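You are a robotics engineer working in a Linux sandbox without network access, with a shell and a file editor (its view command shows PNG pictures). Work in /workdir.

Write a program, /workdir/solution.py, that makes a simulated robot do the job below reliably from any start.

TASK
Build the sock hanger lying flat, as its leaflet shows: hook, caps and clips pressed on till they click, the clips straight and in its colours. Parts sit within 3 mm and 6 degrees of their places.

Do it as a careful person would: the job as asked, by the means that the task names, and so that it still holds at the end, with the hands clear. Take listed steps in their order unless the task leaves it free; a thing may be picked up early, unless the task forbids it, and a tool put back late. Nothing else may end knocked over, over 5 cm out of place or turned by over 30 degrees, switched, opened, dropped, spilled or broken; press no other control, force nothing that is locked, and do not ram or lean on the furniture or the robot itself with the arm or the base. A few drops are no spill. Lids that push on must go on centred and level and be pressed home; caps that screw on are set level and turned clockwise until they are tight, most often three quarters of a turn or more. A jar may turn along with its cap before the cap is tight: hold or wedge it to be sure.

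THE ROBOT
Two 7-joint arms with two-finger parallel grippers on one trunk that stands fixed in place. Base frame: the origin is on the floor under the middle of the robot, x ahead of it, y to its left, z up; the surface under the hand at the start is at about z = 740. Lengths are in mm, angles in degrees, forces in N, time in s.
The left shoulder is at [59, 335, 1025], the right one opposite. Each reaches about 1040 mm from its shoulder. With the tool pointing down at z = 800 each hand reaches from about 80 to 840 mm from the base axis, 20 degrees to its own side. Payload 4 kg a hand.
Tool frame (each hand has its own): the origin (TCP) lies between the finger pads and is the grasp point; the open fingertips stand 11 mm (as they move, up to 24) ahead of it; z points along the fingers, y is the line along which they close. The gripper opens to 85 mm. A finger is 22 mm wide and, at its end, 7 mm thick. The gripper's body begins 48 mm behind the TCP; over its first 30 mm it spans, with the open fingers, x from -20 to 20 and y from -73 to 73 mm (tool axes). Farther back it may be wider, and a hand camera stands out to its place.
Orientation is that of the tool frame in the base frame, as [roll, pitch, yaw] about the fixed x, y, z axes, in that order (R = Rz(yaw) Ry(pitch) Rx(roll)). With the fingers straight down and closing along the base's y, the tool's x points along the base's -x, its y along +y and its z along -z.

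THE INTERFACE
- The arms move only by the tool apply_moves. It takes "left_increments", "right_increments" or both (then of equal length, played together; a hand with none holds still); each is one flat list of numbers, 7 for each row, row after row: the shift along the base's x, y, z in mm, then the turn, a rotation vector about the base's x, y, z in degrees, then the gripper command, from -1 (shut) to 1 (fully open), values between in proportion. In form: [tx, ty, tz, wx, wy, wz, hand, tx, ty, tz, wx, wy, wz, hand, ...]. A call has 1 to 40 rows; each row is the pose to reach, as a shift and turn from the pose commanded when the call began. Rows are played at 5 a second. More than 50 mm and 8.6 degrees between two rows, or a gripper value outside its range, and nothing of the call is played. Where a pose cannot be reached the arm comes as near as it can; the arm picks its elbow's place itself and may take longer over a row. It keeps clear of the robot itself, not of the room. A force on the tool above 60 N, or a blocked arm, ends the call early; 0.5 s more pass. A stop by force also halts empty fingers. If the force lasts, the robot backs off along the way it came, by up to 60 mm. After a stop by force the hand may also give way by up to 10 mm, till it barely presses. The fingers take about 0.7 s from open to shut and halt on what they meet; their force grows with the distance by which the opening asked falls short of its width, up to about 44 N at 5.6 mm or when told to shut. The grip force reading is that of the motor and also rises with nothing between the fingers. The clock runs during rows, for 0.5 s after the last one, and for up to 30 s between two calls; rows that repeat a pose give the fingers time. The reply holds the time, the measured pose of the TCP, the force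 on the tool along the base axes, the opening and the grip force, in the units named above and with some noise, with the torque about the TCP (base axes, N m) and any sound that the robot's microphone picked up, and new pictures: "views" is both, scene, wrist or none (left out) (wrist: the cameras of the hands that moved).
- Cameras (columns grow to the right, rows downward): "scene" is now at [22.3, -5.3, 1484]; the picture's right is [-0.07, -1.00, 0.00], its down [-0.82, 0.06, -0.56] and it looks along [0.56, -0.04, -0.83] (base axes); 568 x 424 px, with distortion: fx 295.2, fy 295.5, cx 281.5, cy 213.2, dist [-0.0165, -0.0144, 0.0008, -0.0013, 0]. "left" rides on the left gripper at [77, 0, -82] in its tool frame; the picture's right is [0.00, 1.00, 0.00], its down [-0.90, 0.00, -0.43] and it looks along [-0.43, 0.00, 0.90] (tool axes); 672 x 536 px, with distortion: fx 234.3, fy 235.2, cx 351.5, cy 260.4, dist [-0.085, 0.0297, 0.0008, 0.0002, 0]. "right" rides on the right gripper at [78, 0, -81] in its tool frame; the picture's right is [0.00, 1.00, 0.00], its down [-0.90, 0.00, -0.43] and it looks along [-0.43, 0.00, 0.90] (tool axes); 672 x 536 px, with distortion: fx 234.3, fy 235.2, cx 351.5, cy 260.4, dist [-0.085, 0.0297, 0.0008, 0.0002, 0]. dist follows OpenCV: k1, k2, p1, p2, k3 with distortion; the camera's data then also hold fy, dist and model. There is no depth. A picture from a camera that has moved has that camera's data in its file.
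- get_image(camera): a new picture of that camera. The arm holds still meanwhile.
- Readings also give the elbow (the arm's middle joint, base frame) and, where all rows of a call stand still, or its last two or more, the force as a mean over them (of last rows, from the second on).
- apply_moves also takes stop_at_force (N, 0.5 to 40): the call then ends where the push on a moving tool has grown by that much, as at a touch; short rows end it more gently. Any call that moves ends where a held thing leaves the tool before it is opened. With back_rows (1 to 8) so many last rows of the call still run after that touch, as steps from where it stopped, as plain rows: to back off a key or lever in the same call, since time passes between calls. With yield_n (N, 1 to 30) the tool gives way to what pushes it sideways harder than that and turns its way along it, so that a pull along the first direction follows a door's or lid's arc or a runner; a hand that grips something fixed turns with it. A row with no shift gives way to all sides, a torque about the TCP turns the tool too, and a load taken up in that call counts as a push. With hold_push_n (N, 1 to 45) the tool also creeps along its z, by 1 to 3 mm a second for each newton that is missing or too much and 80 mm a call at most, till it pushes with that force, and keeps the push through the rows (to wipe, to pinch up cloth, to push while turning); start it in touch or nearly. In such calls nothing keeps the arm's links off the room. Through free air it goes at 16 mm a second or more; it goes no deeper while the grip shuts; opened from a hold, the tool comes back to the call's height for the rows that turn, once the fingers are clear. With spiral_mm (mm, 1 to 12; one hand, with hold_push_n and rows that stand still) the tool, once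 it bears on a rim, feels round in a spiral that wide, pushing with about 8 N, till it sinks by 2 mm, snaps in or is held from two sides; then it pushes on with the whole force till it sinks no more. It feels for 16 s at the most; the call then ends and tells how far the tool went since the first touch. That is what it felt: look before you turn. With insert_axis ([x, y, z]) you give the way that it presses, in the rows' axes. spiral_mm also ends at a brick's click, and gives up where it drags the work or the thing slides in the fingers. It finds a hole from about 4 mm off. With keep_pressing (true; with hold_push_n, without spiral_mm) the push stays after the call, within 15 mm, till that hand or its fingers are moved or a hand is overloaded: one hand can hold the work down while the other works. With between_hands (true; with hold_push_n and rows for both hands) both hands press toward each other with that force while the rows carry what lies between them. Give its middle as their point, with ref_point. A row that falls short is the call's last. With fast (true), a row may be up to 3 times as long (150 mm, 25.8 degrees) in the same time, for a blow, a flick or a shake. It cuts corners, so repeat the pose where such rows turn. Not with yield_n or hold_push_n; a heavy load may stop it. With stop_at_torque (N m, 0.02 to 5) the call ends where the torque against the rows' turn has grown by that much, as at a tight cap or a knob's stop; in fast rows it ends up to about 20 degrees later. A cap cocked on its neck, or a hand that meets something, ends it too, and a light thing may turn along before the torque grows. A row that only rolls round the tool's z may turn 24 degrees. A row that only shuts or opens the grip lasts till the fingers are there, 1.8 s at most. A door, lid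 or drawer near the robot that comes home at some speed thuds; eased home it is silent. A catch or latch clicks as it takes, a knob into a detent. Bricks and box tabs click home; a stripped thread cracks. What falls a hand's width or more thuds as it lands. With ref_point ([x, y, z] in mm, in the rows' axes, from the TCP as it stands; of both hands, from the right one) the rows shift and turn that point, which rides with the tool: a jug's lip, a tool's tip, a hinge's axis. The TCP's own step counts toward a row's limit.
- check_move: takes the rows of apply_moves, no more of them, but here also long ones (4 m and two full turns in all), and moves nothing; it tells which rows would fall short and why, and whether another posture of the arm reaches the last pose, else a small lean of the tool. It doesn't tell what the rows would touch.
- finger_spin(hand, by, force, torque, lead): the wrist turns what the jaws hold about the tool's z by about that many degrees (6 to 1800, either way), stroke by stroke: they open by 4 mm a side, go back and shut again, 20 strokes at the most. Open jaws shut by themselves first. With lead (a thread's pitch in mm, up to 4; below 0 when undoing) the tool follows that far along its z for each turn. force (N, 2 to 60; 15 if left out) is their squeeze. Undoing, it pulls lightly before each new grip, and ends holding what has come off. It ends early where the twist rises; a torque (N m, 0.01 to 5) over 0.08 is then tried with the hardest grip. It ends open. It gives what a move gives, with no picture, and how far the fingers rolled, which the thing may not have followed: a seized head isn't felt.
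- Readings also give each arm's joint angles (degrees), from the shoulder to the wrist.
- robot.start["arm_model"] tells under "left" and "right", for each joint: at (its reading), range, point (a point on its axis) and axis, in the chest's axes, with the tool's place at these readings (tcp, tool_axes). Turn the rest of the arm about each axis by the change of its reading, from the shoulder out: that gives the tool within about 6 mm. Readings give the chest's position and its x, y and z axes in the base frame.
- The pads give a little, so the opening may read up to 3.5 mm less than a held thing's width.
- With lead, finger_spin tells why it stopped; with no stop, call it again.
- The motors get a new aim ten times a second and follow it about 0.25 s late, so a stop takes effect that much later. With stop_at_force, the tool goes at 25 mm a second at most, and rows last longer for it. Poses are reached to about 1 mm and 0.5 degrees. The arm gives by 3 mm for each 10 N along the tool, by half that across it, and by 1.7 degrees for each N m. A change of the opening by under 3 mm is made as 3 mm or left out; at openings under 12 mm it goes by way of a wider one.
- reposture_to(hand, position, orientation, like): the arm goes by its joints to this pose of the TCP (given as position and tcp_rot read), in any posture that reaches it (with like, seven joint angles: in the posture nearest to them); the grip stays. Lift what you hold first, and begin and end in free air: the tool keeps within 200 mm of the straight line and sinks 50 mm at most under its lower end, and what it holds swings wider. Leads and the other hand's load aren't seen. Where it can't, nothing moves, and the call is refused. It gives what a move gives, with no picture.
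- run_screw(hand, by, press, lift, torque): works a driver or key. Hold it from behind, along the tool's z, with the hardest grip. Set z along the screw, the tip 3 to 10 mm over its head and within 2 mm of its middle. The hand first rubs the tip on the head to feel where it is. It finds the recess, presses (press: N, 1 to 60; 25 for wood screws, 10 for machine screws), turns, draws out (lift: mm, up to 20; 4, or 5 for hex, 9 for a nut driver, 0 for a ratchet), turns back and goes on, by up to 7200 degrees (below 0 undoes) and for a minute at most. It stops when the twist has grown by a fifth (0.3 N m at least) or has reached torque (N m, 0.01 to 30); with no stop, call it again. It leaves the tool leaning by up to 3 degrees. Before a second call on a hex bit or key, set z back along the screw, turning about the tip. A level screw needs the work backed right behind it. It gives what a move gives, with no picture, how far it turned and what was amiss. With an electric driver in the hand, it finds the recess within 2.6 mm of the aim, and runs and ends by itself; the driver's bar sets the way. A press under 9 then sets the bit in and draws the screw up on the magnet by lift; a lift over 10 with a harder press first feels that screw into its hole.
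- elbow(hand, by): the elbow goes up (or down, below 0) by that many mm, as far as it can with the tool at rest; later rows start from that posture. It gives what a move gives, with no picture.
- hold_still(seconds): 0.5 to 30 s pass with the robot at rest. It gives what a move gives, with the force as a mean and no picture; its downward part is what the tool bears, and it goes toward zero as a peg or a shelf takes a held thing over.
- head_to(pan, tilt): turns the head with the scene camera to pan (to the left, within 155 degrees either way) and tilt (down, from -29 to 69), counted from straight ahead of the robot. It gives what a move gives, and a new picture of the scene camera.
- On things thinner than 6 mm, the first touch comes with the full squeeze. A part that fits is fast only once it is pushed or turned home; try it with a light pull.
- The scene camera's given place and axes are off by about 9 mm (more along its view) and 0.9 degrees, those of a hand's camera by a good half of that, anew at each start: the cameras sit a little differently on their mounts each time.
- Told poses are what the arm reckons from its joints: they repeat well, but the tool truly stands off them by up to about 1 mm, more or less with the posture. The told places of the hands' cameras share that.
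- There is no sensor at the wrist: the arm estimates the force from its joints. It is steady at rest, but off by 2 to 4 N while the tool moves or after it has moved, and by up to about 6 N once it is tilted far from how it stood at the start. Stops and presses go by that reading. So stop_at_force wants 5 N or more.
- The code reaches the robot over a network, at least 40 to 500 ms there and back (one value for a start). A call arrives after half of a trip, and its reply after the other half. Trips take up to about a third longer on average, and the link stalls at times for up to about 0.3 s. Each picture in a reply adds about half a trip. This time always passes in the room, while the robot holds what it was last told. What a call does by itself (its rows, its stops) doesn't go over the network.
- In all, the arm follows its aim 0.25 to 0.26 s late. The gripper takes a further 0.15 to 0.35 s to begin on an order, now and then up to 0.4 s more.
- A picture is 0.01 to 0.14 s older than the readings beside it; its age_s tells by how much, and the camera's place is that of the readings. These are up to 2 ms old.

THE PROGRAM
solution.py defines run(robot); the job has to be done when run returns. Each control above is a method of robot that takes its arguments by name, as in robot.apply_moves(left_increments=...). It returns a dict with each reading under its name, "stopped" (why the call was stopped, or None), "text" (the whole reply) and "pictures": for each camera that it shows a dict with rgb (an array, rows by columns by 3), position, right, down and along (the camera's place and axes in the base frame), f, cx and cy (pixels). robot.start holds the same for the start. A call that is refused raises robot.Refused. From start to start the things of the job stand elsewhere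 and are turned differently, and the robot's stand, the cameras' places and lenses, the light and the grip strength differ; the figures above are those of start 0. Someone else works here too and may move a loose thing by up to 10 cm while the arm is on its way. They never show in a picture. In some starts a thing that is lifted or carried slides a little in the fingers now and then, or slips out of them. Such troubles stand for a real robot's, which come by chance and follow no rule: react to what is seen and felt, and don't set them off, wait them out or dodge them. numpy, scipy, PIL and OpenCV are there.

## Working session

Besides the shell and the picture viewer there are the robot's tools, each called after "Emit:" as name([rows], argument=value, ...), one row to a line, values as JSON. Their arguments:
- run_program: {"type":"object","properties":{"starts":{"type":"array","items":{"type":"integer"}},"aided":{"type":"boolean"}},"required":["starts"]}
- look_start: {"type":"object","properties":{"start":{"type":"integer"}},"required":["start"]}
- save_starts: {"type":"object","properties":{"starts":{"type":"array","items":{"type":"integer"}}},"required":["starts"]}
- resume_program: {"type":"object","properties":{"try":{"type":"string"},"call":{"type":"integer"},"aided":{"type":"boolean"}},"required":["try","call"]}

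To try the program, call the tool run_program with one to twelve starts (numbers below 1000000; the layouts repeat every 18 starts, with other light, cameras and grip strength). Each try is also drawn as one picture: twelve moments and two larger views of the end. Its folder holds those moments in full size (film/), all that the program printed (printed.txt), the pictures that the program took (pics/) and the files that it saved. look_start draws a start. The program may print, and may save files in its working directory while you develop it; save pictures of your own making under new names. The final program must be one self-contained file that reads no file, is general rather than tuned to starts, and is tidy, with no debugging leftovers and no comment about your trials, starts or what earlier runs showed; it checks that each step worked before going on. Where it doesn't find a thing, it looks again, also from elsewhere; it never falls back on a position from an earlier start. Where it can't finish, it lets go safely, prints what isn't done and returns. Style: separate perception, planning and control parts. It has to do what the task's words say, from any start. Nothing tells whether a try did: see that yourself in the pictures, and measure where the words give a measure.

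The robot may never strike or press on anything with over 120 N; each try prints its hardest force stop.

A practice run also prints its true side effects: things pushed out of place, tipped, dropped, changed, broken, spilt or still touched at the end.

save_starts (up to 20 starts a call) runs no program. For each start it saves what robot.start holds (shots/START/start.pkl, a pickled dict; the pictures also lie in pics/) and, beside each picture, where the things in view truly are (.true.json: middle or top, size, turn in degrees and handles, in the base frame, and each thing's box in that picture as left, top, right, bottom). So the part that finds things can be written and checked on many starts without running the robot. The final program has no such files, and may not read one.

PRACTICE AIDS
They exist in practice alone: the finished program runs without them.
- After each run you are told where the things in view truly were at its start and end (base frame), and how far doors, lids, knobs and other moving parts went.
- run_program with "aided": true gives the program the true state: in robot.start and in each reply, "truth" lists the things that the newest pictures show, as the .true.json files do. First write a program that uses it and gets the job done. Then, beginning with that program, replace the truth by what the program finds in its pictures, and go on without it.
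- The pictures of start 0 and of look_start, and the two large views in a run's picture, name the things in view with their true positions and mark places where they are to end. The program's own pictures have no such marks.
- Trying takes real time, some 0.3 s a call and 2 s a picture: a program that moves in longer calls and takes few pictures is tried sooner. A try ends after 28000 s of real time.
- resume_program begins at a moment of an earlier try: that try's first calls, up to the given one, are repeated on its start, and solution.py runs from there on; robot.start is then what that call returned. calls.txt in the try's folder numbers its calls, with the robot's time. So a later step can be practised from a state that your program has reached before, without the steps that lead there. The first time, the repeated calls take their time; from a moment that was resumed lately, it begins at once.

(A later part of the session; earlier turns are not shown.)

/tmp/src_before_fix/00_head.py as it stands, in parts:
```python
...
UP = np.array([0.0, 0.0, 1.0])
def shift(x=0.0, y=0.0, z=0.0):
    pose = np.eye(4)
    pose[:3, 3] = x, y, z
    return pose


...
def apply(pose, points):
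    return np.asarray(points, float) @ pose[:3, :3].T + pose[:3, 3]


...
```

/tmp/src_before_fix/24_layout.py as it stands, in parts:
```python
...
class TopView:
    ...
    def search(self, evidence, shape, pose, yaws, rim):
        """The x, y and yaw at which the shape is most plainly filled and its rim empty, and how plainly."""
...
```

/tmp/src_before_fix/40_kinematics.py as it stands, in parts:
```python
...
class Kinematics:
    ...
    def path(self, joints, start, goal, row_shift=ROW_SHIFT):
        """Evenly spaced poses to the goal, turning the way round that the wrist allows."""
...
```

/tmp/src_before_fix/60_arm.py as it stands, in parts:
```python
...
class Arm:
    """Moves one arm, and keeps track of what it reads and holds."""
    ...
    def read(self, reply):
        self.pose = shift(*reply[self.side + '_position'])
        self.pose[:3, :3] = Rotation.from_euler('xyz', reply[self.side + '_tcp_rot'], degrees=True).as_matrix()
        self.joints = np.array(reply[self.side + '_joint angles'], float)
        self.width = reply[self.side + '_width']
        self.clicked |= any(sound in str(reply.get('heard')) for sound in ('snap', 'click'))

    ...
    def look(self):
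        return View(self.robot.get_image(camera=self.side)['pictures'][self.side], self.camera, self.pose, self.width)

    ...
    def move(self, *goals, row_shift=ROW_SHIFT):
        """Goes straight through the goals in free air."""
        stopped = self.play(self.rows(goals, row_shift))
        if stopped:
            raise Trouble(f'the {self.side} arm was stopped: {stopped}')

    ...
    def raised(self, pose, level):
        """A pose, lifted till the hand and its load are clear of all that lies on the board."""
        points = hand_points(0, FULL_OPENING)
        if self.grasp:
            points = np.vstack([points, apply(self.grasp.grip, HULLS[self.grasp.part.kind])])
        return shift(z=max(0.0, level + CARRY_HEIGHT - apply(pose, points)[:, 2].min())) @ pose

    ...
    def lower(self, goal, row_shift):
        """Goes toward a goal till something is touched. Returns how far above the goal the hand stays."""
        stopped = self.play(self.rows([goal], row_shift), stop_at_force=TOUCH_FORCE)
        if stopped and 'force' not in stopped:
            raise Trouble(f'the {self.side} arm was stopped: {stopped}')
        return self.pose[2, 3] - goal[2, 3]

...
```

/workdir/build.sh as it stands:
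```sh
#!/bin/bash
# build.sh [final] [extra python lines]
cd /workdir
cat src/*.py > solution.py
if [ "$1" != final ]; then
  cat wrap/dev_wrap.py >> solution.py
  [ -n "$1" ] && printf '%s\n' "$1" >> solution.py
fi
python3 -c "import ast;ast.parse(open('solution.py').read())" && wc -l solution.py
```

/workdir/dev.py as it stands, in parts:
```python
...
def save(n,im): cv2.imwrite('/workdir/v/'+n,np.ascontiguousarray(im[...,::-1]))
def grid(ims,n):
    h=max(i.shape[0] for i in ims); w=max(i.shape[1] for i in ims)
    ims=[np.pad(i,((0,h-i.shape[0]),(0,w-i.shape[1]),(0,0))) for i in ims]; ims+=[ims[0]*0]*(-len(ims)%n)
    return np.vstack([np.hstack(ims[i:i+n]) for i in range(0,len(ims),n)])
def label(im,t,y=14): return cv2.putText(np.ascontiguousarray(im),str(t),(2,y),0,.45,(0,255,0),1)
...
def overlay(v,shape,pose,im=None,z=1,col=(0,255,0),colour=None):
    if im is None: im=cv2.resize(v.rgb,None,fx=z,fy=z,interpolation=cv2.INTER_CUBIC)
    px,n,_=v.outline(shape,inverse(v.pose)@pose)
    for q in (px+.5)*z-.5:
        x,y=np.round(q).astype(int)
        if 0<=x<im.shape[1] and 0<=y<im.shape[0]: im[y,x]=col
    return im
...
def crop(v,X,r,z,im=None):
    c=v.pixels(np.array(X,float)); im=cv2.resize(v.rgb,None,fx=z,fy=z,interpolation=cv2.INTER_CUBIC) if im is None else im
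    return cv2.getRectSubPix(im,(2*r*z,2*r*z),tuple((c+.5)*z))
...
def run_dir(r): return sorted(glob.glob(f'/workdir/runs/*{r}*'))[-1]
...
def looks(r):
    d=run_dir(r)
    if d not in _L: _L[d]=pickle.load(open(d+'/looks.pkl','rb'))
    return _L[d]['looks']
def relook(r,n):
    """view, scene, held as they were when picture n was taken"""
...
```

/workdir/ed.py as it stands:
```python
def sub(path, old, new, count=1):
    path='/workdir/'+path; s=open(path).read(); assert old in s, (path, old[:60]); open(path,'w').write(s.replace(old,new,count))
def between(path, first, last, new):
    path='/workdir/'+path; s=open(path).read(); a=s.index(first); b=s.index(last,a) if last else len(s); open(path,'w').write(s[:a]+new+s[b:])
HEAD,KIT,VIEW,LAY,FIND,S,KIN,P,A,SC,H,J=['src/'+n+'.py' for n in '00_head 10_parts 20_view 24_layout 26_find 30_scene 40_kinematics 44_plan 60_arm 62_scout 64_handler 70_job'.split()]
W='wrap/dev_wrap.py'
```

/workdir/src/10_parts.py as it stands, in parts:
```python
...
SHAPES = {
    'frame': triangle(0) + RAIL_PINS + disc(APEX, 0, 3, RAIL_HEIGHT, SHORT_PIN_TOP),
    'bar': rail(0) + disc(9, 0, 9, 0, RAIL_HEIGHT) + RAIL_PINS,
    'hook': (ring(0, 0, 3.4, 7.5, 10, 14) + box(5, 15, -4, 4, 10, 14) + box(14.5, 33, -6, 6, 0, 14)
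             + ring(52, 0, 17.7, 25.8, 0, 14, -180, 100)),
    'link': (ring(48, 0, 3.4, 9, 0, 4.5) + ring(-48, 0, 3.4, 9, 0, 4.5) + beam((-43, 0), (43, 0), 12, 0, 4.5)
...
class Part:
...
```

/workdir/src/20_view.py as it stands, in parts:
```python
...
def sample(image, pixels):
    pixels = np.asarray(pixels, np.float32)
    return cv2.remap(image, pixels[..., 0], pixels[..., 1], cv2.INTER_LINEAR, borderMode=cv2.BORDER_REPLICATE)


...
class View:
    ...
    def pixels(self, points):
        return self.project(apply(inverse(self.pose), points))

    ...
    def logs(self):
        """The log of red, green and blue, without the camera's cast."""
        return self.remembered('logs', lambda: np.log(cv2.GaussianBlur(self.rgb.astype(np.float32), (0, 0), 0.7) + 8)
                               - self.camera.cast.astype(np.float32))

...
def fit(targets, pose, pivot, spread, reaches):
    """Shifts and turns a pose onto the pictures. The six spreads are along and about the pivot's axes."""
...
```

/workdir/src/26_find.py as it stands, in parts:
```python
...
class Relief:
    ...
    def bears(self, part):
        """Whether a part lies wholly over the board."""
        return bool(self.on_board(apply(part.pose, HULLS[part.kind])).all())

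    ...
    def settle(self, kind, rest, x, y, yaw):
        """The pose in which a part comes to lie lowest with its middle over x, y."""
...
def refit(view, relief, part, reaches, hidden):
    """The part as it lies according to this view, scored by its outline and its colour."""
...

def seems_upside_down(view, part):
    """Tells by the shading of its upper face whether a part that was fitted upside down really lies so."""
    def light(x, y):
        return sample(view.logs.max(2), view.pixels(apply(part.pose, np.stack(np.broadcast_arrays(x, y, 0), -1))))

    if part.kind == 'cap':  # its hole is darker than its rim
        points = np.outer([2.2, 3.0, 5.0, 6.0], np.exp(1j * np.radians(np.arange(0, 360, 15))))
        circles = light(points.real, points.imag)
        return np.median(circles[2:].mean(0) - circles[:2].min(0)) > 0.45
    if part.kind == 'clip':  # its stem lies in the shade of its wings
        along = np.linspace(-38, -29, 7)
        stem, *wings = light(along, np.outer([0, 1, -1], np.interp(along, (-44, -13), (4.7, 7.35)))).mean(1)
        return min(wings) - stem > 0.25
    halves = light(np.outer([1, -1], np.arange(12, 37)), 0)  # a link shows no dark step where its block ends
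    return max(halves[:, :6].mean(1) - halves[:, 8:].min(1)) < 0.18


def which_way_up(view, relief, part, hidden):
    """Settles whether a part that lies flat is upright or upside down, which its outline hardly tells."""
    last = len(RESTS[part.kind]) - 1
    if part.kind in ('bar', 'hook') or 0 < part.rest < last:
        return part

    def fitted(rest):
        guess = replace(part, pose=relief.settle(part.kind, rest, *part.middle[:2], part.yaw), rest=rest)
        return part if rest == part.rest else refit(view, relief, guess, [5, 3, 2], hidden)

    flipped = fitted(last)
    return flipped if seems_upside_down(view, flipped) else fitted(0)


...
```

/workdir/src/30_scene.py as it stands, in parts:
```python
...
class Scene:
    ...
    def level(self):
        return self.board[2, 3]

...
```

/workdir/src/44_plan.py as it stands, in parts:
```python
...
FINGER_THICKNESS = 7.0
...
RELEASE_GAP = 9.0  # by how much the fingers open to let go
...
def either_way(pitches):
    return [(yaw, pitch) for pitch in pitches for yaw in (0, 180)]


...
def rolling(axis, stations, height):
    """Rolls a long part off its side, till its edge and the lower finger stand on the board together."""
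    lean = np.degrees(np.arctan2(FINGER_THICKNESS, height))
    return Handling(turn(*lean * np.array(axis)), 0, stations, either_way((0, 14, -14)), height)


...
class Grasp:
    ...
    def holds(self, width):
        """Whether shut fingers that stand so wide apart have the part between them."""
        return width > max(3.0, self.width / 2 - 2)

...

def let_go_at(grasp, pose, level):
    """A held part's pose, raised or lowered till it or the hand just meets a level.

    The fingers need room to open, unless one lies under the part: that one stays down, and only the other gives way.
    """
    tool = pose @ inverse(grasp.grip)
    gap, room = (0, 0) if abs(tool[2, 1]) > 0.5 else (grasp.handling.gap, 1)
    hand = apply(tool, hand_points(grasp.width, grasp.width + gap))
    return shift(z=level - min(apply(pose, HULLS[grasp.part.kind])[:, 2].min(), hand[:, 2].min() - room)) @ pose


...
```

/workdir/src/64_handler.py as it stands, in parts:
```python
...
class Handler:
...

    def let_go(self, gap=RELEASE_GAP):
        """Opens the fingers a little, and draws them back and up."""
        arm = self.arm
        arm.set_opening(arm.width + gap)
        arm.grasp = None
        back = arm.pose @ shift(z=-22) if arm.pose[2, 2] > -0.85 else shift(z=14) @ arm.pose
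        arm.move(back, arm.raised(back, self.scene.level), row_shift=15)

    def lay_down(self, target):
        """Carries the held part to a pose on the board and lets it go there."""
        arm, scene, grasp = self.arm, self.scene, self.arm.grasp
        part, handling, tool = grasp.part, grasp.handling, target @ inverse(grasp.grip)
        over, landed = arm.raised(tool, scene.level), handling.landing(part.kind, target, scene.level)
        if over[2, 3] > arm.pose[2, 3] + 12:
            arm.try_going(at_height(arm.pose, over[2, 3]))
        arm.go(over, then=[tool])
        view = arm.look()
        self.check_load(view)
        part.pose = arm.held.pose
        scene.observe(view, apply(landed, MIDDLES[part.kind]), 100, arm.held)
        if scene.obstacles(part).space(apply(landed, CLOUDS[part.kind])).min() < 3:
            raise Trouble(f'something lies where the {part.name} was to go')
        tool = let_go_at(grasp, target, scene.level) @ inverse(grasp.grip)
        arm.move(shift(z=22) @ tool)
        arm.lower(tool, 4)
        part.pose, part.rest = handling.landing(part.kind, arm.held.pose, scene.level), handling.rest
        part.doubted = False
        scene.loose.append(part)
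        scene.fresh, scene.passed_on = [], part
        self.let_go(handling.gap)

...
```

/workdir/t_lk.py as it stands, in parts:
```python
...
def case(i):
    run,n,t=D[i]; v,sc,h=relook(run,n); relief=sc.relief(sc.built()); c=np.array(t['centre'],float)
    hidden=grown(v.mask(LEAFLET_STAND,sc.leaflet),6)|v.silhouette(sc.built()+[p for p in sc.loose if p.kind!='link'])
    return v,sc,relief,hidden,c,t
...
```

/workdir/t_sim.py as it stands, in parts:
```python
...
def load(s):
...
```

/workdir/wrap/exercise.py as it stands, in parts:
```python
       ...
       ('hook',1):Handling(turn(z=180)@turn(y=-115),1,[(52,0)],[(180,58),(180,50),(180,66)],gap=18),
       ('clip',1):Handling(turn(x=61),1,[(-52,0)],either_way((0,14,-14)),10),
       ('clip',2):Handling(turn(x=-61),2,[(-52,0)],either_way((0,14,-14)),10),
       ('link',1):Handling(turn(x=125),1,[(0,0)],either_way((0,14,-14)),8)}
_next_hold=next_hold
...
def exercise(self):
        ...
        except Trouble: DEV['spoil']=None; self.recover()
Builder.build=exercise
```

```bash
cd /workdir && for r in 021_start0 021_start11; do ./lg $r g "TEST|RESULT|TROUBLE|Trace|> pick" | sed -E 's/ s0\.[0-9]+ tool\[[-0-9. ]*/ [/; s/> pick G\(//; s/\.[0-9]//g' | awk '/RESULT/{sub(/^[0-9]+:RESULT [a-z]+ [a-z]+/," =>"); printf "%s",$0; next}{printf "\n%s",$0}' | cut -c1-170; done
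```

```text
82:TEST clip [1]
89:yellow clip r2 [260 -198 h103 t90] [y103 p-14 r-0] w14 o40) => meant 0 seen 0 truth (0, 8) off 1
111:TEST clip [3]
117:blue clip r0 [273 381 748 h159] [y159 p58 r-0] w15 o41) => meant 3 seen 3 truth (0, 108) off 1
145:blue clip r3 [385 303 762 h89 t180] [y90 p58 r-0] w15 o41) => meant 0 seen 0 truth (0, 145) off 7
170:TEST link [2]
177:grey link r0 [554 -405 748 h-0] [y-0 p8 r-0] w12 o38) => meant 0 seen 0 truth (0, 1) off 1
197:grey link r0 [555 -386 748 h90] [y-90 p58 r-0] w12 o38) => meant 2 seen 2 truth (0, 2) off 14
225:grey link r2 [565 -397 761 h-90 t180] [y-120 p58 r-0] w12 o38) => meant 0 seen 0 truth (180, 3) off 1
247:TEST link [2, 1]
254:grey link r0 [608 407 748 h54] [y54 p8 r-0] w12 o38) => meant 0 seen 0 truth (0, 2) off 1
274:grey link r0 [577 225 748 h-119] [y60 p58 r-0] w12 o38) => meant 2 seen 2 truth (180, 2) off 15
301:grey link r2 [582 215 761 h-90 t180] [y-76 p0 r-0] w12 o38) => meant 1 seen 2 truth (180, 2) off 11
340:grey link r2 [471 226 761 h0 t180] [y3 p58 r-0] w12 o22) => meant 0 seen 0 truth (0, 1) off 9
364:TEST hook [1]
370:teal hook r0 [601 -134 754 h37 t10] [y37 p8 r-0] w15 o41) => meant 0 seen 0 truth (0, 9) off 1
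391:teal hook r0 [612 -148 748 h121] [y-58 p58 r-0] w51 o77) => meant 1 seen 1 truth (180, 8) off 6
418:teal hook r1 [379 -196 762 h0 t180] [y152 p58 r-0] w51 o77) => meant 0 seen 0 truth (0, 8) off 7
444:TEST clip [2]
450:red clip r0 [469 -439 748 h-48] [y-48 p0 r-0] w15 o41) => meant 2 seen 0 truth (0, 187) off 16
475:TEST clip [1]
481:blue clip r0 [265 -343 748 h174] [y-5 p-14 r-0] w15 o41) => meant 1 seen 0 truth (0, 7) off 15
502:TEST clip [3]
508:blue clip r0 [383 -341 748 h-94] [y-94 p58 r-0] w15 o41) => meant 3 seen 3 truth (180, 7) off 7
531:blue clip r3 [398 -328 762 h0 t180] [y-91 p58 r-0] w15 o41) => meant 0 seen 0 truth (0, 7) off 2

84:TEST clip [1]
90:yellow clip r1 [476 -518 750 h1 t90] [y1 p0 r-0] w14 o40) => meant 0 seen 1 truth (0, 101) off 16
110:yellow clip r1 [697 -411 759 h-2 t90] [y-2 p-0 r-0] w14 o40) => meant 0 seen 1 truth (0, 101) off 16
130:yellow clip r1 [697 -411 759 h-3 t90] [y-3 p0 r-0] w14 o40) => meant 0 seen 0 truth (0, 95) off 1
150:TEST clip [3]
156:yellow clip r0 [570 -523 h-105] [y-105 p58 r-0] w15 o41) => meant 3 seen 3 truth (180, 8) off 4
184:yellow clip r3 [500 -483 763 h-91 t180] [y-89 p58 r-0] w15 o41) => meant 0 seen 0 truth (0, 8) off 2
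208:TEST link [2]
214:grey link r0 [684 -490 h78] [y-102 p58 r-0] w12 o38) => meant 2 seen 2 truth (180, 3) off 10
242:grey link r2 [458 -421 762 h-90 t180] [y-120 p58 r-0] w12 o38) => meant 0 seen 2 truth (0, 3) off 6
270:grey link r2 [479 -163 762 h180 t180] [y-92 p58 r-0] w12 o38) => meant 0 seen 2 truth (180, 3) off 7
292:grey link r2 [473 -167 762 h0 t180] [y-88 p58 r-0] w12 o38) => meant 0 seen 2 truth (0, 3) off 5
315:TEST link [2, 1]
316:grey link r2 [477 -176 762 h90 t180] [y-90 p58 r-0] w12 o38) => meant 0 seen 2 truth (180, 3) off 20
339:grey link r2 [475 -192 762 h90 t180] [y-90 p58 r0] w12 o38) => meant 0 seen 2 truth (0, 3) off 6
362:grey link r2 [477 -178 762 h0 t180] [y-91 p58 r-0] w12 o38)
372: !! TROUBLE the right arm was stopped: stopped in row 7 (right hand): the held thing left the tool
386:TEST hook [1]
392:teal hook r0 [673 -301 h-30] [y-30 p8 r-0] w51 o77) => meant 0 seen 0 truth (0, 9) off 1
412:teal hook r0 [668 -200 h-90] [y89 p58 r-0] w51 o77) => meant 1 seen 1 truth (180, 9) off 3
439:teal hook r1 [665 -198 763 h-90 t180] [y94 p58 r-0] w51 o77) => meant 0 seen 0 truth (0, 9) off 12
461:TEST clip [2]
469:red clip r0 [422 156 h-46] [y-46 p-0 r-0] w15 o41) => meant 2 seen 0 truth (0, 119) off 16
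490:TEST clip [1]
499:red clip r0 [414 363 750 h-32 t24] [y-32 p0 r-0] w20 o46)
504: !! TROUBLE the left arm was stopped: stopped in row 7 (left hand): the held thing left the tool
518:TEST clip [3]
526:red clip r0 [426 380 740 h-18] [y-18 p-16 r-0] w15 o41) => meant 0 seen 0 truth (0, 10) off 2
548:red clip r0 [543 297 h61] [y61 p58 r-0] w15 o41) => meant 3 seen 3 truth (180, 9) off 5
575:red clip r3 [619 322 763 h116 t180] [y60 p58 r-0] w15 o41) => meant 0 seen 0 truth (0, 9) off 4
```

```bash
cd /workdir && cat > /tmp/q.py <<'EOF'
import sys; sys.path.insert(0,'/workdir')
from dev import *
import re
ims=[]; cases=[]
for run,lines in (('021_start0',(224,246,300,322,363)),('021_start11',(241,269,291,314,338,361))):
    L=open(run_dir(run)+'/log.txt').read().split('\n')
    for i,l in enumerate(L):
        if l.startswith('RESULT grey'):
            n=int([re.search(r'picture (\d+)',x).group(1) for x in L[:i] if 'picture' in x][-1])
            v,sc,h=relook(run,n); c0=[p for p in sc.loose if p.kind=='link'][-1].middle
            t=min((t for t in v.truth if t['name'].endswith('link')),key=lambda t:np.linalg.norm(np.array(t['centre'])-c0))
            cases.append((run,n,t))
            ims.append(label(crop(v,t['centre'],85,2),f"{n} tilt {t.get('tilt',0)} "+l[17:32]))
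save('a.png',grid(ims,4))
D=pickle.load(open('data/links.pkl','rb'))[:67]
pickle.dump(D+cases,open('data/links.pkl','wb')); print(len(cases))
EOF
python3 /tmp/q.py
```

```text
13
```

View /workdir/v/a.png

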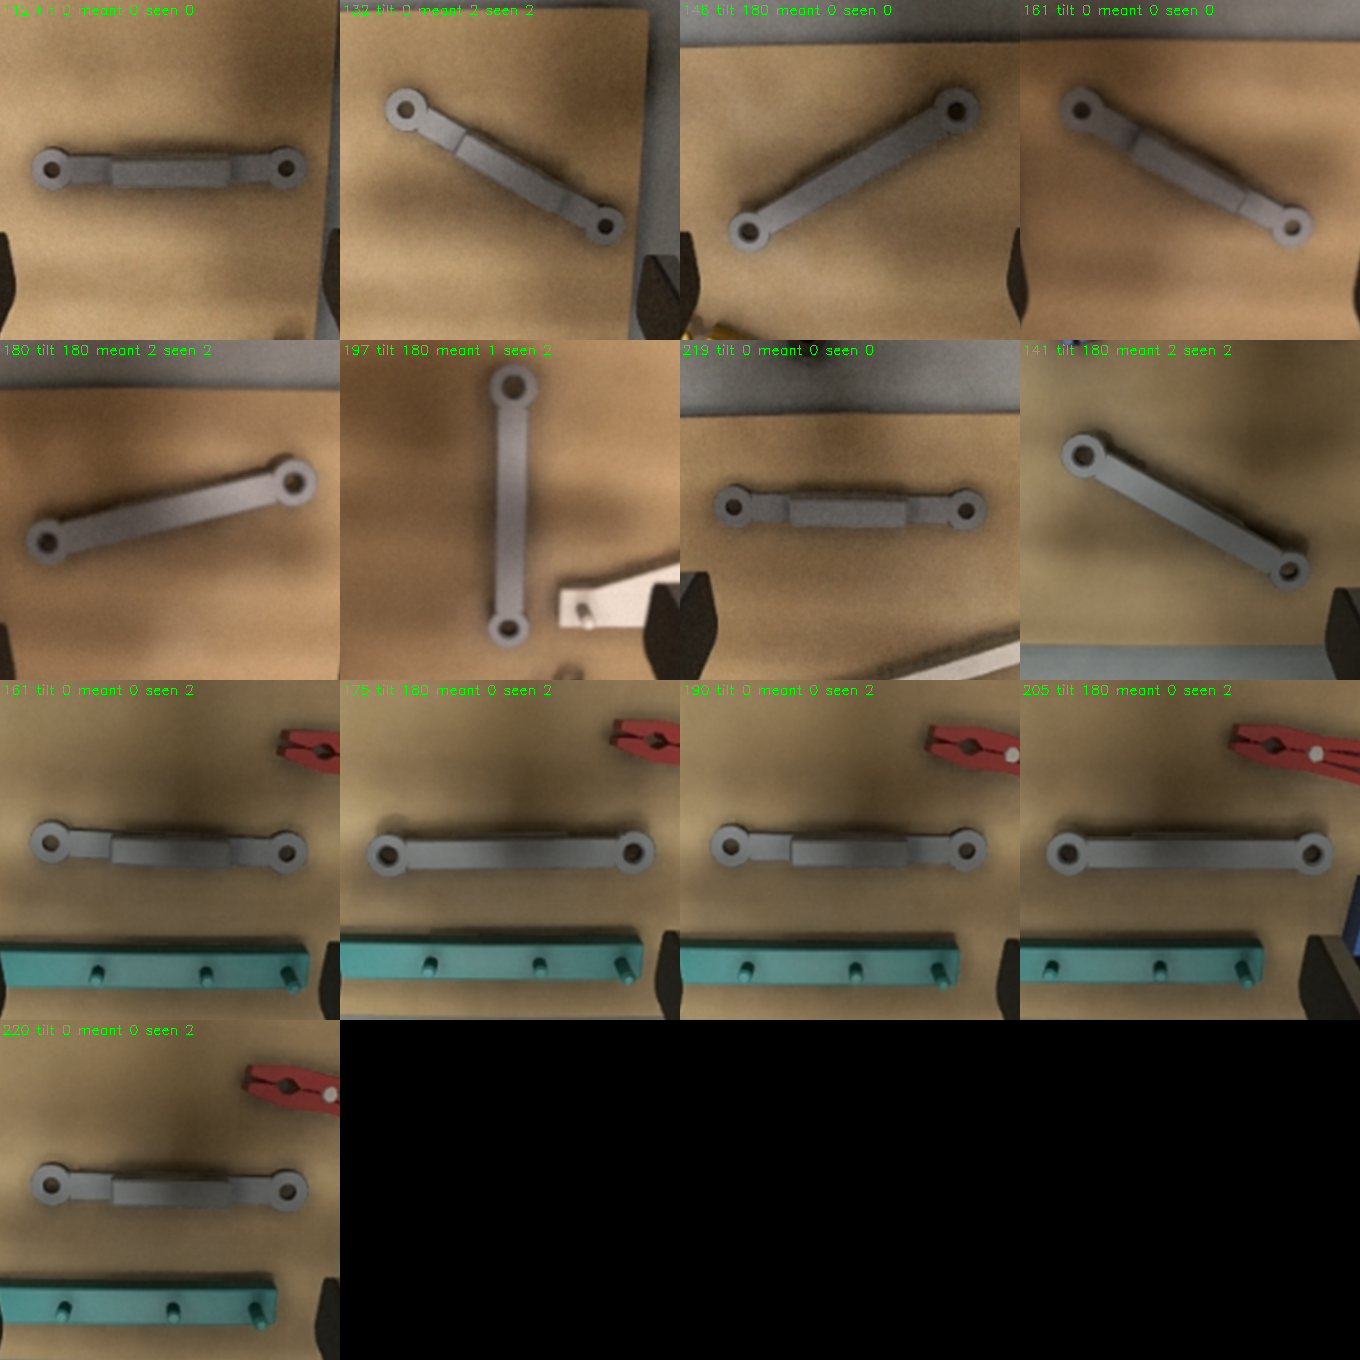

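```bash
cd /workdir && cat > /tmp/q.py <<'EOF'
import sys; sys.path.insert(0,'/workdir')
from t_lk import *
def one(i):
    t=D[i][2]
    if 45<t.get('tilt',0)<150: return
    v,sc,relief,hidden,c,t=case(i)
    out=[]
    for r in (0,2):
        p=refit(v,relief,Part('link','grey',relief.settle('link',r,c[0],c[1],t['yaw']+90),r),[8,5,3,2,2],hidden)
        pose,f=fit([(v,SHAPES['link'],'grey',hidden)],p.pose,shift(*p.middle),[3,3,10,0,0,3],[5,5,3,2])
        out+=[round(float((pose-p.pose)[2,3]),1),round(f,2)]
    return (t.get('tilt',0)>90,relief.bears(p),i,*out)
import multiprocessing as mp
cv2.setNumThreads(1)
R=sorted(r for r in mp.Pool(2).map(one,range(len(D))) if r)
for k,g in itertools.groupby(R,key=lambda r:r[:2]): print(k,' | '.join(f'{r[2]}: {r[3]} {r[5]}' for r in g))
EOF
python3 /tmp/q.py
```

```text
(False, False) 43: 3.2 -5.2 | 45: -6.5 -2.5 | 47: 2.5 -5.9 | 49: 3.1 2.7 | 51: 4.0 1.9 | 54: 3.5 -5.1 | 57: 1.8 -3.7 | 59: 2.6 -5.9 | 61: 2.4 -6.3 | 63: -17.0 -14.3 | 65: 3.5 -3.9
(False, True) 2: 3.4 -5.2 | 42: 3.2 -5.5 | 44: 2.6 -6.0 | 46: 2.6 -6.1 | 48: 3.2 -5.3 | 50: 3.1 -5.5 | 52: 4.0 -4.6 | 53: 3.2 -5.3 | 55: 4.3 -4.4 | 56: 5.3 -3.3 | 58: 3.3 -5.3 | 60: 2.7 -6.1 | 62: 3.5 -5.3 | 64: 3.7 -4.9 | 66: 2.8 -5.8 | 67: 3.3 -5.0 | 68: 4.1 -4.0 | 70: 4.1 -4.8 | 73: 3.2 -5.3 | 75: 4.8 -3.7 | 77: 4.7 -4.1 | 79: 4.7 -3.9
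(True, True) 36: 2.1 0.2 | 37: 7.3 9.7 | 38: -2.2 -1.2 | 39: 8.4 12.2 | 40: 7.4 12.1 | 41: 11.3 2.3 | 69: 11.3 2.6 | 71: 11.6 3.0 | 72: 12.1 3.4 | 74: 11.7 3.1 | 76: 0.8 3.7 | 78: 1.9 3.7
```

```bash
cd /workdir && cat > /tmp/e6.py <<'EOF'
from ed import *
between(FIND,"def seems_upside_down(","def which_way_up(",'''def seems_upside_down(view, part, hidden):
    """Whether a part that was fitted upside down really lies so."""
    def light(x, y):
        return sample(view.logs.max(2), view.pixels(apply(part.pose, np.stack(np.broadcast_arrays(x, y, 0), -1))))

    if part.kind == 'cap':  # its hole is darker than its rim
        points = np.outer([2.2, 3.0, 5.0, 6.0], np.exp(1j * np.radians(np.arange(0, 360, 15))))
        circles = light(points.real, points.imag)
        return np.median(circles[2:].mean(0) - circles[:2].min(0)) > 0.45
    if part.kind == 'clip':  # its stem lies in the shade of its wings
        along = np.linspace(-38, -29, 7)
        stem, *wings = light(along, np.outer([0, 1, -1], np.interp(along, (-44, -13), (4.7, 7.35)))).mean(1)
        return min(wings) - stem > 0.25
    target = view, SHAPES['link'], 'grey', hidden  # a link's eyes are then raised, so they seem farther apart
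    return fit([target], part.pose, shift(*part.middle), [3, 3, 10, 0, 0, 3], [5, 5, 3, 2])[0][2, 3] > part.pose[2, 3] - 1


''')
sub(FIND,"seems_upside_down(view, flipped)","seems_upside_down(view, flipped, hidden)")
sub(P,"either_way((0, 14, -14)), height)","either_way((0, 14, -14)), height, gap=6.0)")
between(H,"    def let_go(self, gap","    def lay_down(",'''    def let_go(self, gap=RELEASE_GAP):
        """Opens the fingers a little, and draws them back and up; a finger that lies under the part slides out level."""
        arm = self.arm
        arm.set_opening(arm.width + gap)
        arm.grasp = None
        backward = -arm.pose[:3, 2]
        if lies_sideways(arm.pose):
            goals = [shift(z=2.5) @ arm.pose, shift(*26 * backward[:2], 4) @ arm.pose]
        else:
            goals = [shift(*22 * backward if backward[2] < 0.85 else 14 * UP) @ arm.pose]
        arm.move(*goals, arm.raised(goals[-1], self.scene.level), row_shift=15)

''')
sub(H,"        arm.lower(tool, 4)\n        part.pose, part.rest = handling","        arm.lower(shift(z=-5 * lies_sideways(tool)) @ tool, 4)\n        part.pose, part.rest = handling")
sub(P,"(0, 0) if abs(tool[2, 1]) > 0.5 else","(0, 0) if lies_sideways(tool) else")
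sub(P,"def let_go_at(",'''def lies_sideways(tool):
    """Whether one finger is under what the hand holds."""
    return abs(tool[2, 1]) > 0.5


def let_go_at(''')
X='wrap/exercise.py'
sub(X,"either_way((0,14,-14)),10)","either_way((0,14,-14)),10,6)",2)
sub(X,"either_way((0,14,-14)),8)","either_way((0,14,-14)),8,6)")
sub(X,"Builder.build=exercise","""Builder.build=exercise
_so=Arm.set_opening
def set_opening(self,o):
    _so(self,o)
    if lies_sideways(self.pose): self.look()
Arm.set_opening=set_opening""")
EOF
python3 /tmp/e6.py; python3 t_lk.py | grep -v side | cut -c1-700; ./build.sh "$(cat wrap/exercise.py)
TESTS=[('clip',[1]),('clip',[1]),('clip',[2]),('link',[2,1]),('clip',[1]),('clip',[2]),('link',[2,1])]"
```

```text
up board 2:r0/0.72/0.8 42:r0/0.83/0.2 44:r0/0.8/0.2 46:r0/0.8/0.9 48:r0/0.75/0.9 50:r0/0.82/0.3 52:r0/0.73/1.0 53:r0/0.81/0.3 55:r0/0.81/0.3 56:r0/0.82/0.7 58:r0/0.82/0.2 60:r0/0.84/0.9 62:r0/0.79/0.3 64:r0/0.81/0.3 66:r0/0.8/0.2 67:r0/0.82/0.9 68:r0/0.83/0.8 70:r0/0.79/1.4 73:r0/0.84/0.7 75:r0/0.75/0.5 77:r0/0.76/0.7 79:r0/0.76/0.7
up off 43:r0/0.73/0.4 45:r0/0.73/0.3 47:r0/0.82/0.3 49:r0/0.72/0.8 51:r0/0.81/0.5 54:r0/0.87/0.1 57:r0/0.82/0.8 59:r0/0.88/1.0 61:r0/0.85/0.8 63:r0/0.76/0.9 65:r0/0.83/0.2
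down board 36:r2/0.85/2.5 37:r2/0.81/2.1 38:r0/0.71/3.7 39:r2/0.79/2.0 40:r2/0.8/2.0 41:r2/0.79/1.6 69:r2/0.83/1.1 71:r2/0.8/0.9 72:r2/0.66/0.6 74:r2/0.77/0.8 76:r2/0.79/0.9 78:r2/0.81/0.6
down off 
2610 solution.py
```

Emit:
run_program(starts=[11], aided=true)

```text
start 11: the program ran to its end; ended at 358 s after 180 calls; force stops 0; side effects: none; picture: runs/022_start11/film.png
truly, at the start (base frame, mm): white hanger frame middle [615.0, -65.0, 760.0], turned -90.0 degrees; teal hanger bar middle [429.0, -65.0, 760.0], turned -90.0 degrees; grey hanger link middle [635.0, 223.0, 755.0], turned -27.0 degrees; grey hanger link middle [685.0, -491.0, 755.0], turned -12.0 degrees; teal hanger hook middle [705.0, -319.0, 756.0], turned -120.0 degrees; black press cap middle [683.0, 106.0, 755.0], turned 109.0 degrees; black press cap middle [713.0, 223.0, 755.0], turned -40.0 degrees; black press cap middle [751.0, -68.0, 746.0], turned 177.0 degrees; black press cap middle [754.0, -442.0, 746.0], turned -154.0 degrees; red hanger clip middle [431.0, 300.0, 756.0], turned 110.0 degrees; yellow hanger clip middle [585.0, -297.0, 756.0], turned 163.0 degrees; blue hanger clip middle [515.0, 127.0, 756.0], turned 73.0 degrees; blue hanger clip middle [566.0, -370.0, 756.0], turned -77.0 degrees; yellow hanger clip middle [579.0, -490.0, 756.0], turned 164.0 degrees; red hanger clip middle [388.0, 385.0, 753.0], turned -122.0 degrees; blue hanger clip middle [441.0, -270.0, 756.0], turned -102.0 degrees
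truly, at the end (base frame, mm): white hanger frame middle [616.0, -65.0, 760.0], turned -90.0 degrees; teal hanger bar middle [430.0, -65.0, 760.0], turned -90.0 degrees; grey hanger link middle [635.0, 223.0, 755.0], turned -27.0 degrees; grey hanger link middle [461.0, -421.0, 755.0], turned 152.0 degrees; teal hanger hook middle [705.0, -319.0, 756.0], turned -120.0 degrees; black press cap middle [683.0, 106.0, 755.0], turned 109.0 degrees; black press cap middle [713.0, 223.0, 755.0], turned -40.0 degrees; black press cap middle [751.0, -68.0, 746.0], turned 177.0 degrees; black press cap middle [754.0, -442.0, 746.0], turned -154.0 degrees; red hanger clip middle [505.0, 172.0, 756.0], turned -93.0 degrees; yellow hanger clip middle [585.0, -297.0, 756.0], turned 163.0 degrees; blue hanger clip middle [515.0, 127.0, 756.0], turned 73.0 degrees; blue hanger clip middle [566.0, -370.0, 756.0], turned -77.0 degrees; yellow hanger clip middle [479.0, -500.0, 756.0], turned 92.0 degrees; red hanger clip middle [535.0, 344.0, 756.0], turned -92.0 degrees; blue hanger clip middle [441.0, -270.0, 756.0], turned -102.0 degrees
Not done: the frame, the hook, the bar, the left link, the right link, the frame's left cap, the frame's right cap, the bar's left cap, the bar's right cap, the frame's clip 1, the frame's clip 2, the frame's clip 3, the frame's clip 4, the frame's clip 5, the frame's clip 6, the bar's clip 1, the bar's clip 2, the bar's clip 3, the bar's clip 4, the bar's clip 5, the bar's clip 6
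```

```bash
cd /workdir && cat > ex <<'EOF'
#!/bin/bash
./lg $1 g "TEST|RESULT|TROUBLE|Trace|> pick" | sed -E 's/ s0\.[0-9]+ tool\[[-0-9. ]*/ [/; s/> pick G\(//; s/\.[0-9]//g' | awk '/RESULT/{sub(/^[0-9]+:RESULT [a-z]+ [a-z]+/," =>"); printf "%s",$0; next}{printf "\n%s",$0}' | cut -c1-170
EOF
chmod +x ex; ./ex 022
```

```text
84:TEST clip [1]
90:yellow clip r1 [476 -518 h1 t90] [y1 p0 r-0] w14 o40) => meant 0 seen 0 truth (0, 95) off 1
111:TEST clip [1]
117:yellow clip r0 [570 -522 h-105] [y74 p-0 r-0] w15 o41) => meant 1 seen 0 truth (0, 9) off 16
140:TEST clip [2]
146:red clip r0 [422 156 h-45] [y-45 p-0 r-0] w15 o41) => meant 2 seen 0 truth (0, 122) off 15
168:TEST link [2, 1]
174:grey link r0 [685 -490 h77] [y-102 p58 r-0] w12 o38)
183: !! TROUBLE the right arm was stopped: stopped in row 3 (right hand): the held thing left the tool
197:TEST clip [1]
206:red clip r0 [415 364 751 h-31 t18] [y-31 p-0 r-0] w19 o45) => meant 1 seen 0 truth (0, 10) off 13
230:TEST clip [2]
236:red clip r0 [397 288 h-160] [y19 p-0 r-0] w15 o41) => meant 2 seen 0 truth (0, 10) off 17
259:TEST link [2, 1]
266:grey link r0 [686 -485 h77] [y-102 p58 r-0] w12 o38) => meant 2 seen 2 truth (180, 3) off 9
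294:grey link r2 [458 -419 762 h180 t180] [y60 p-0 r-0] w12 o38)
301: !! TROUBLE the right arm was stopped: stopped in row 6 (right hand): the held thing left the tool
```

```bash
cd /workdir && ./lg 022 95 106; ./lg 022 124 136; cat > /tmp/q.py <<'EOF'
import sys; sys.path.insert(0,'/workdir')
from dev import *
ims=[]
for l in looks('022'):
    if lies_sideways(l['tool']):
        v,sc,h=relook('022',l['n']); im=cv2.resize(v.rgb,None,fx=3,fy=3,interpolation=cv2.INTER_CUBIC)
        if h: overlay(v,SHAPES[h.kind],h.pose,im,3,(255,255,255))
        t=[t for t in v.truth if np.linalg.norm(np.array(t['centre'])-h.middle)<30]
        ims.append(label(crop(v,h.middle,55,3,im),f"{l['n']} {[(x.get('tilt'),x['centre'][2]) for x in t]}"))
save('a.png',grid(ims,4))
EOF
python3 /tmp/q.py
```

```text
> lay_down [697.6 -401.9 754.8 h-0.0 t33.7]
 #49 97s r 9 [643.9 -382.6 839.8 y0.3 p0.0 r-56.3] F [-0. 0. -3.] w13.7
 #50 picture 051_right
 held yellow clip r1 [697.5 -400.9 819.3 h2.7 t33.6] s0.95 moved [-0.68 0.12 0.21] [ 0.06 -0.02 2.39]
 observe view51 [ 655.63 -400.33 756.6 ] 100 (1.2s)
 #51 99s r 2 [645.3 -382.0 798.1 y-1.4 p-1.7 r-56.3] F [ 1. -1. -3.] w13.7
 #52 101s r 8 [645.1 -381.7 775.5 y-1.6 p-1.4 r-56.5] F [-1. -0. -1.] w13.7 s8 STOP es on the row's line, as far along as the tool got
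 #53 103s r 1 [645.1 -382.0 776.2 y-1.6 p-1.3 r-56.6] F [-0. -1. -1.] w19.2
 #54 picture 055_right
 #55 106s r 12 [646.3 -360.9 839.5 y-1.6 p-1.4 r-56.5] F [ 0. 0. -3.] w19.6
> look_at yellow clip r0 [697.4 -400.8 h-0.2] s0.87 0
 #56 108s r 9 [644.9 -401.0 839.0 y-0.2 p11.9 r-0.1] F [0. 0. 0.] w85.2
 #65 125s r 2 [585.2 -472.2 880.4 y74.5 p0.2 r0.2] F [ 0. 1. -1.] w16.8
 #66 130s r 18 [497.4 -466.6 840.0 y0.0 p-0.0 r-60.7] F [ 2. 0. -2.] w16.4
 #67 picture 068_right
 held yellow clip r0 [444.1 -497.5 822.7 h-179.8 t60.8] s0.85 moved [ 1.17 0. -1.6 ] [-0.07 0.73 -0.17]
 observe view68 [ 487.62 -484.32 758.9 ] 100 (0.5s)
 #68 131s r 2 [498.8 -465.1 796.9 y-0.3 p-0.5 r-61.2] F [ 2. -0. -2.] w16.4
 #69 133s r 8 [498.8 -465.2 774.2 y-0.2 p-0.6 r-60.7] F [ 0. -1. 0.] w16.4 s8 STOP es on the row's line, as far along as the tool got
 #70 135s r 1 [498.7 -465.7 775.0 y-0.3 p-0.5 r-60.8] F [ 1. -1. 1.] w22.0
 #71 picture 072_right
 #72 138s r 13 [498.4 -442.7 840.1 y-0.3 p-0.5 r-60.7] F [ 1. -1. -4.] w22.0
> look_at yellow clip r1 [445.1 -491.1 758.9 h180.0 t90.0] s0.85 0
 #73 140s r 9 [476.9 -484.6 841.5 y-0.2 p12.2 r-0.3] F [-0. 0. 0.] w85.2
 #74 picture 075_right
```

View /workdir/v/a.png

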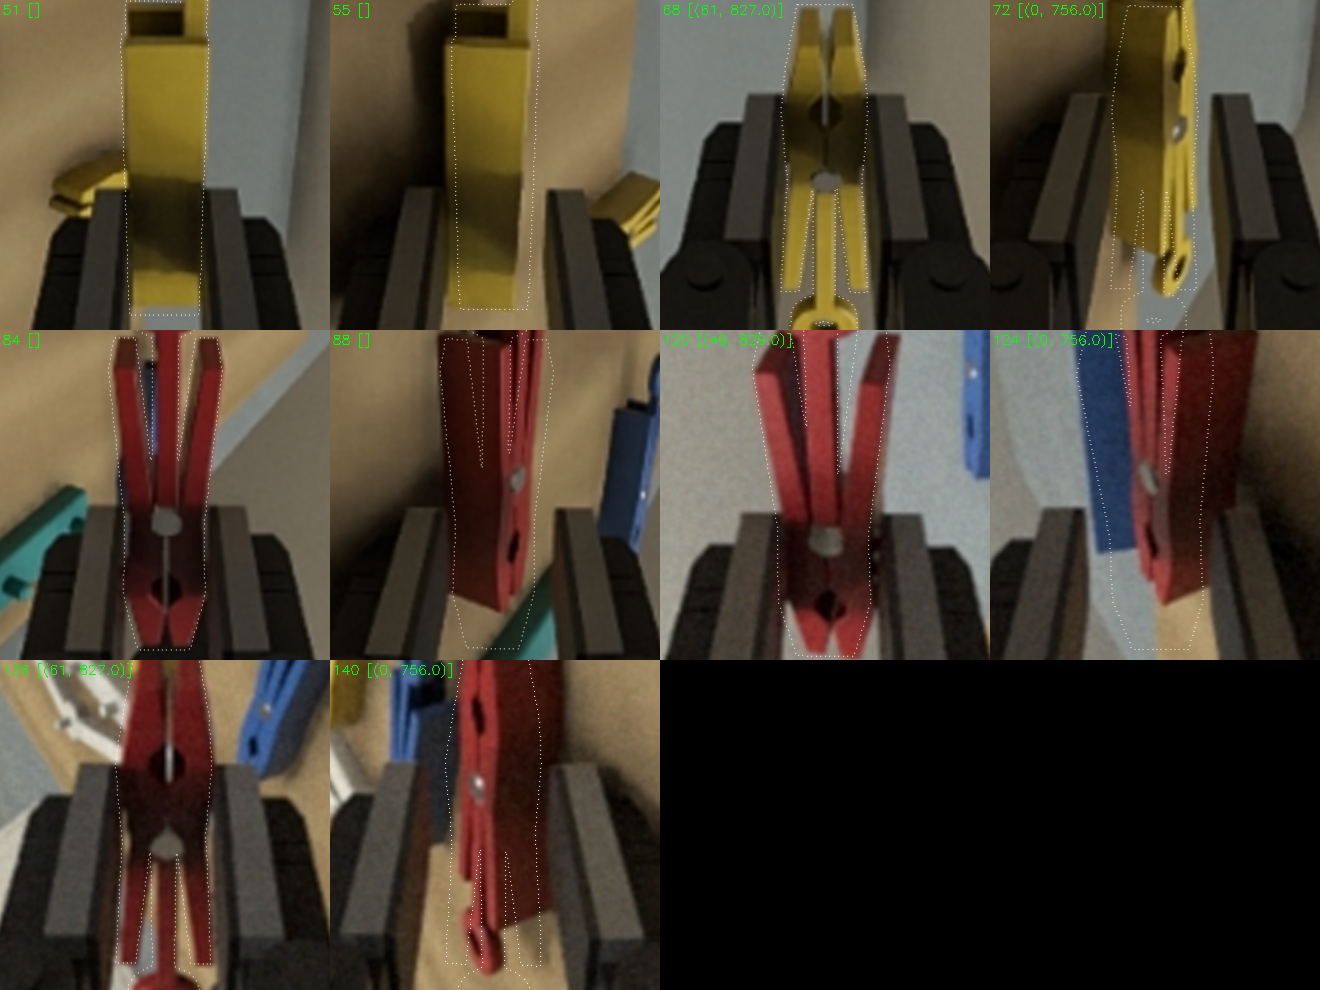

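```bash
cd /workdir && python3 - <<'EOF'
from ed import *
sub(P,'''till its edge and the lower finger stand on the board together."""
    lean = np.degrees(np.arctan2(FINGER_THICKNESS, height))
''','''as far as lets its edge meet the board just before the lower finger."""
    lean = np.degrees(np.arctan2(FINGER_THICKNESS, height)) + 3
''')
EOF
./build.sh 'MOST_TROUBLES = 12; MOST_STEPS = 140'
```

```text
2555 solution.py
```

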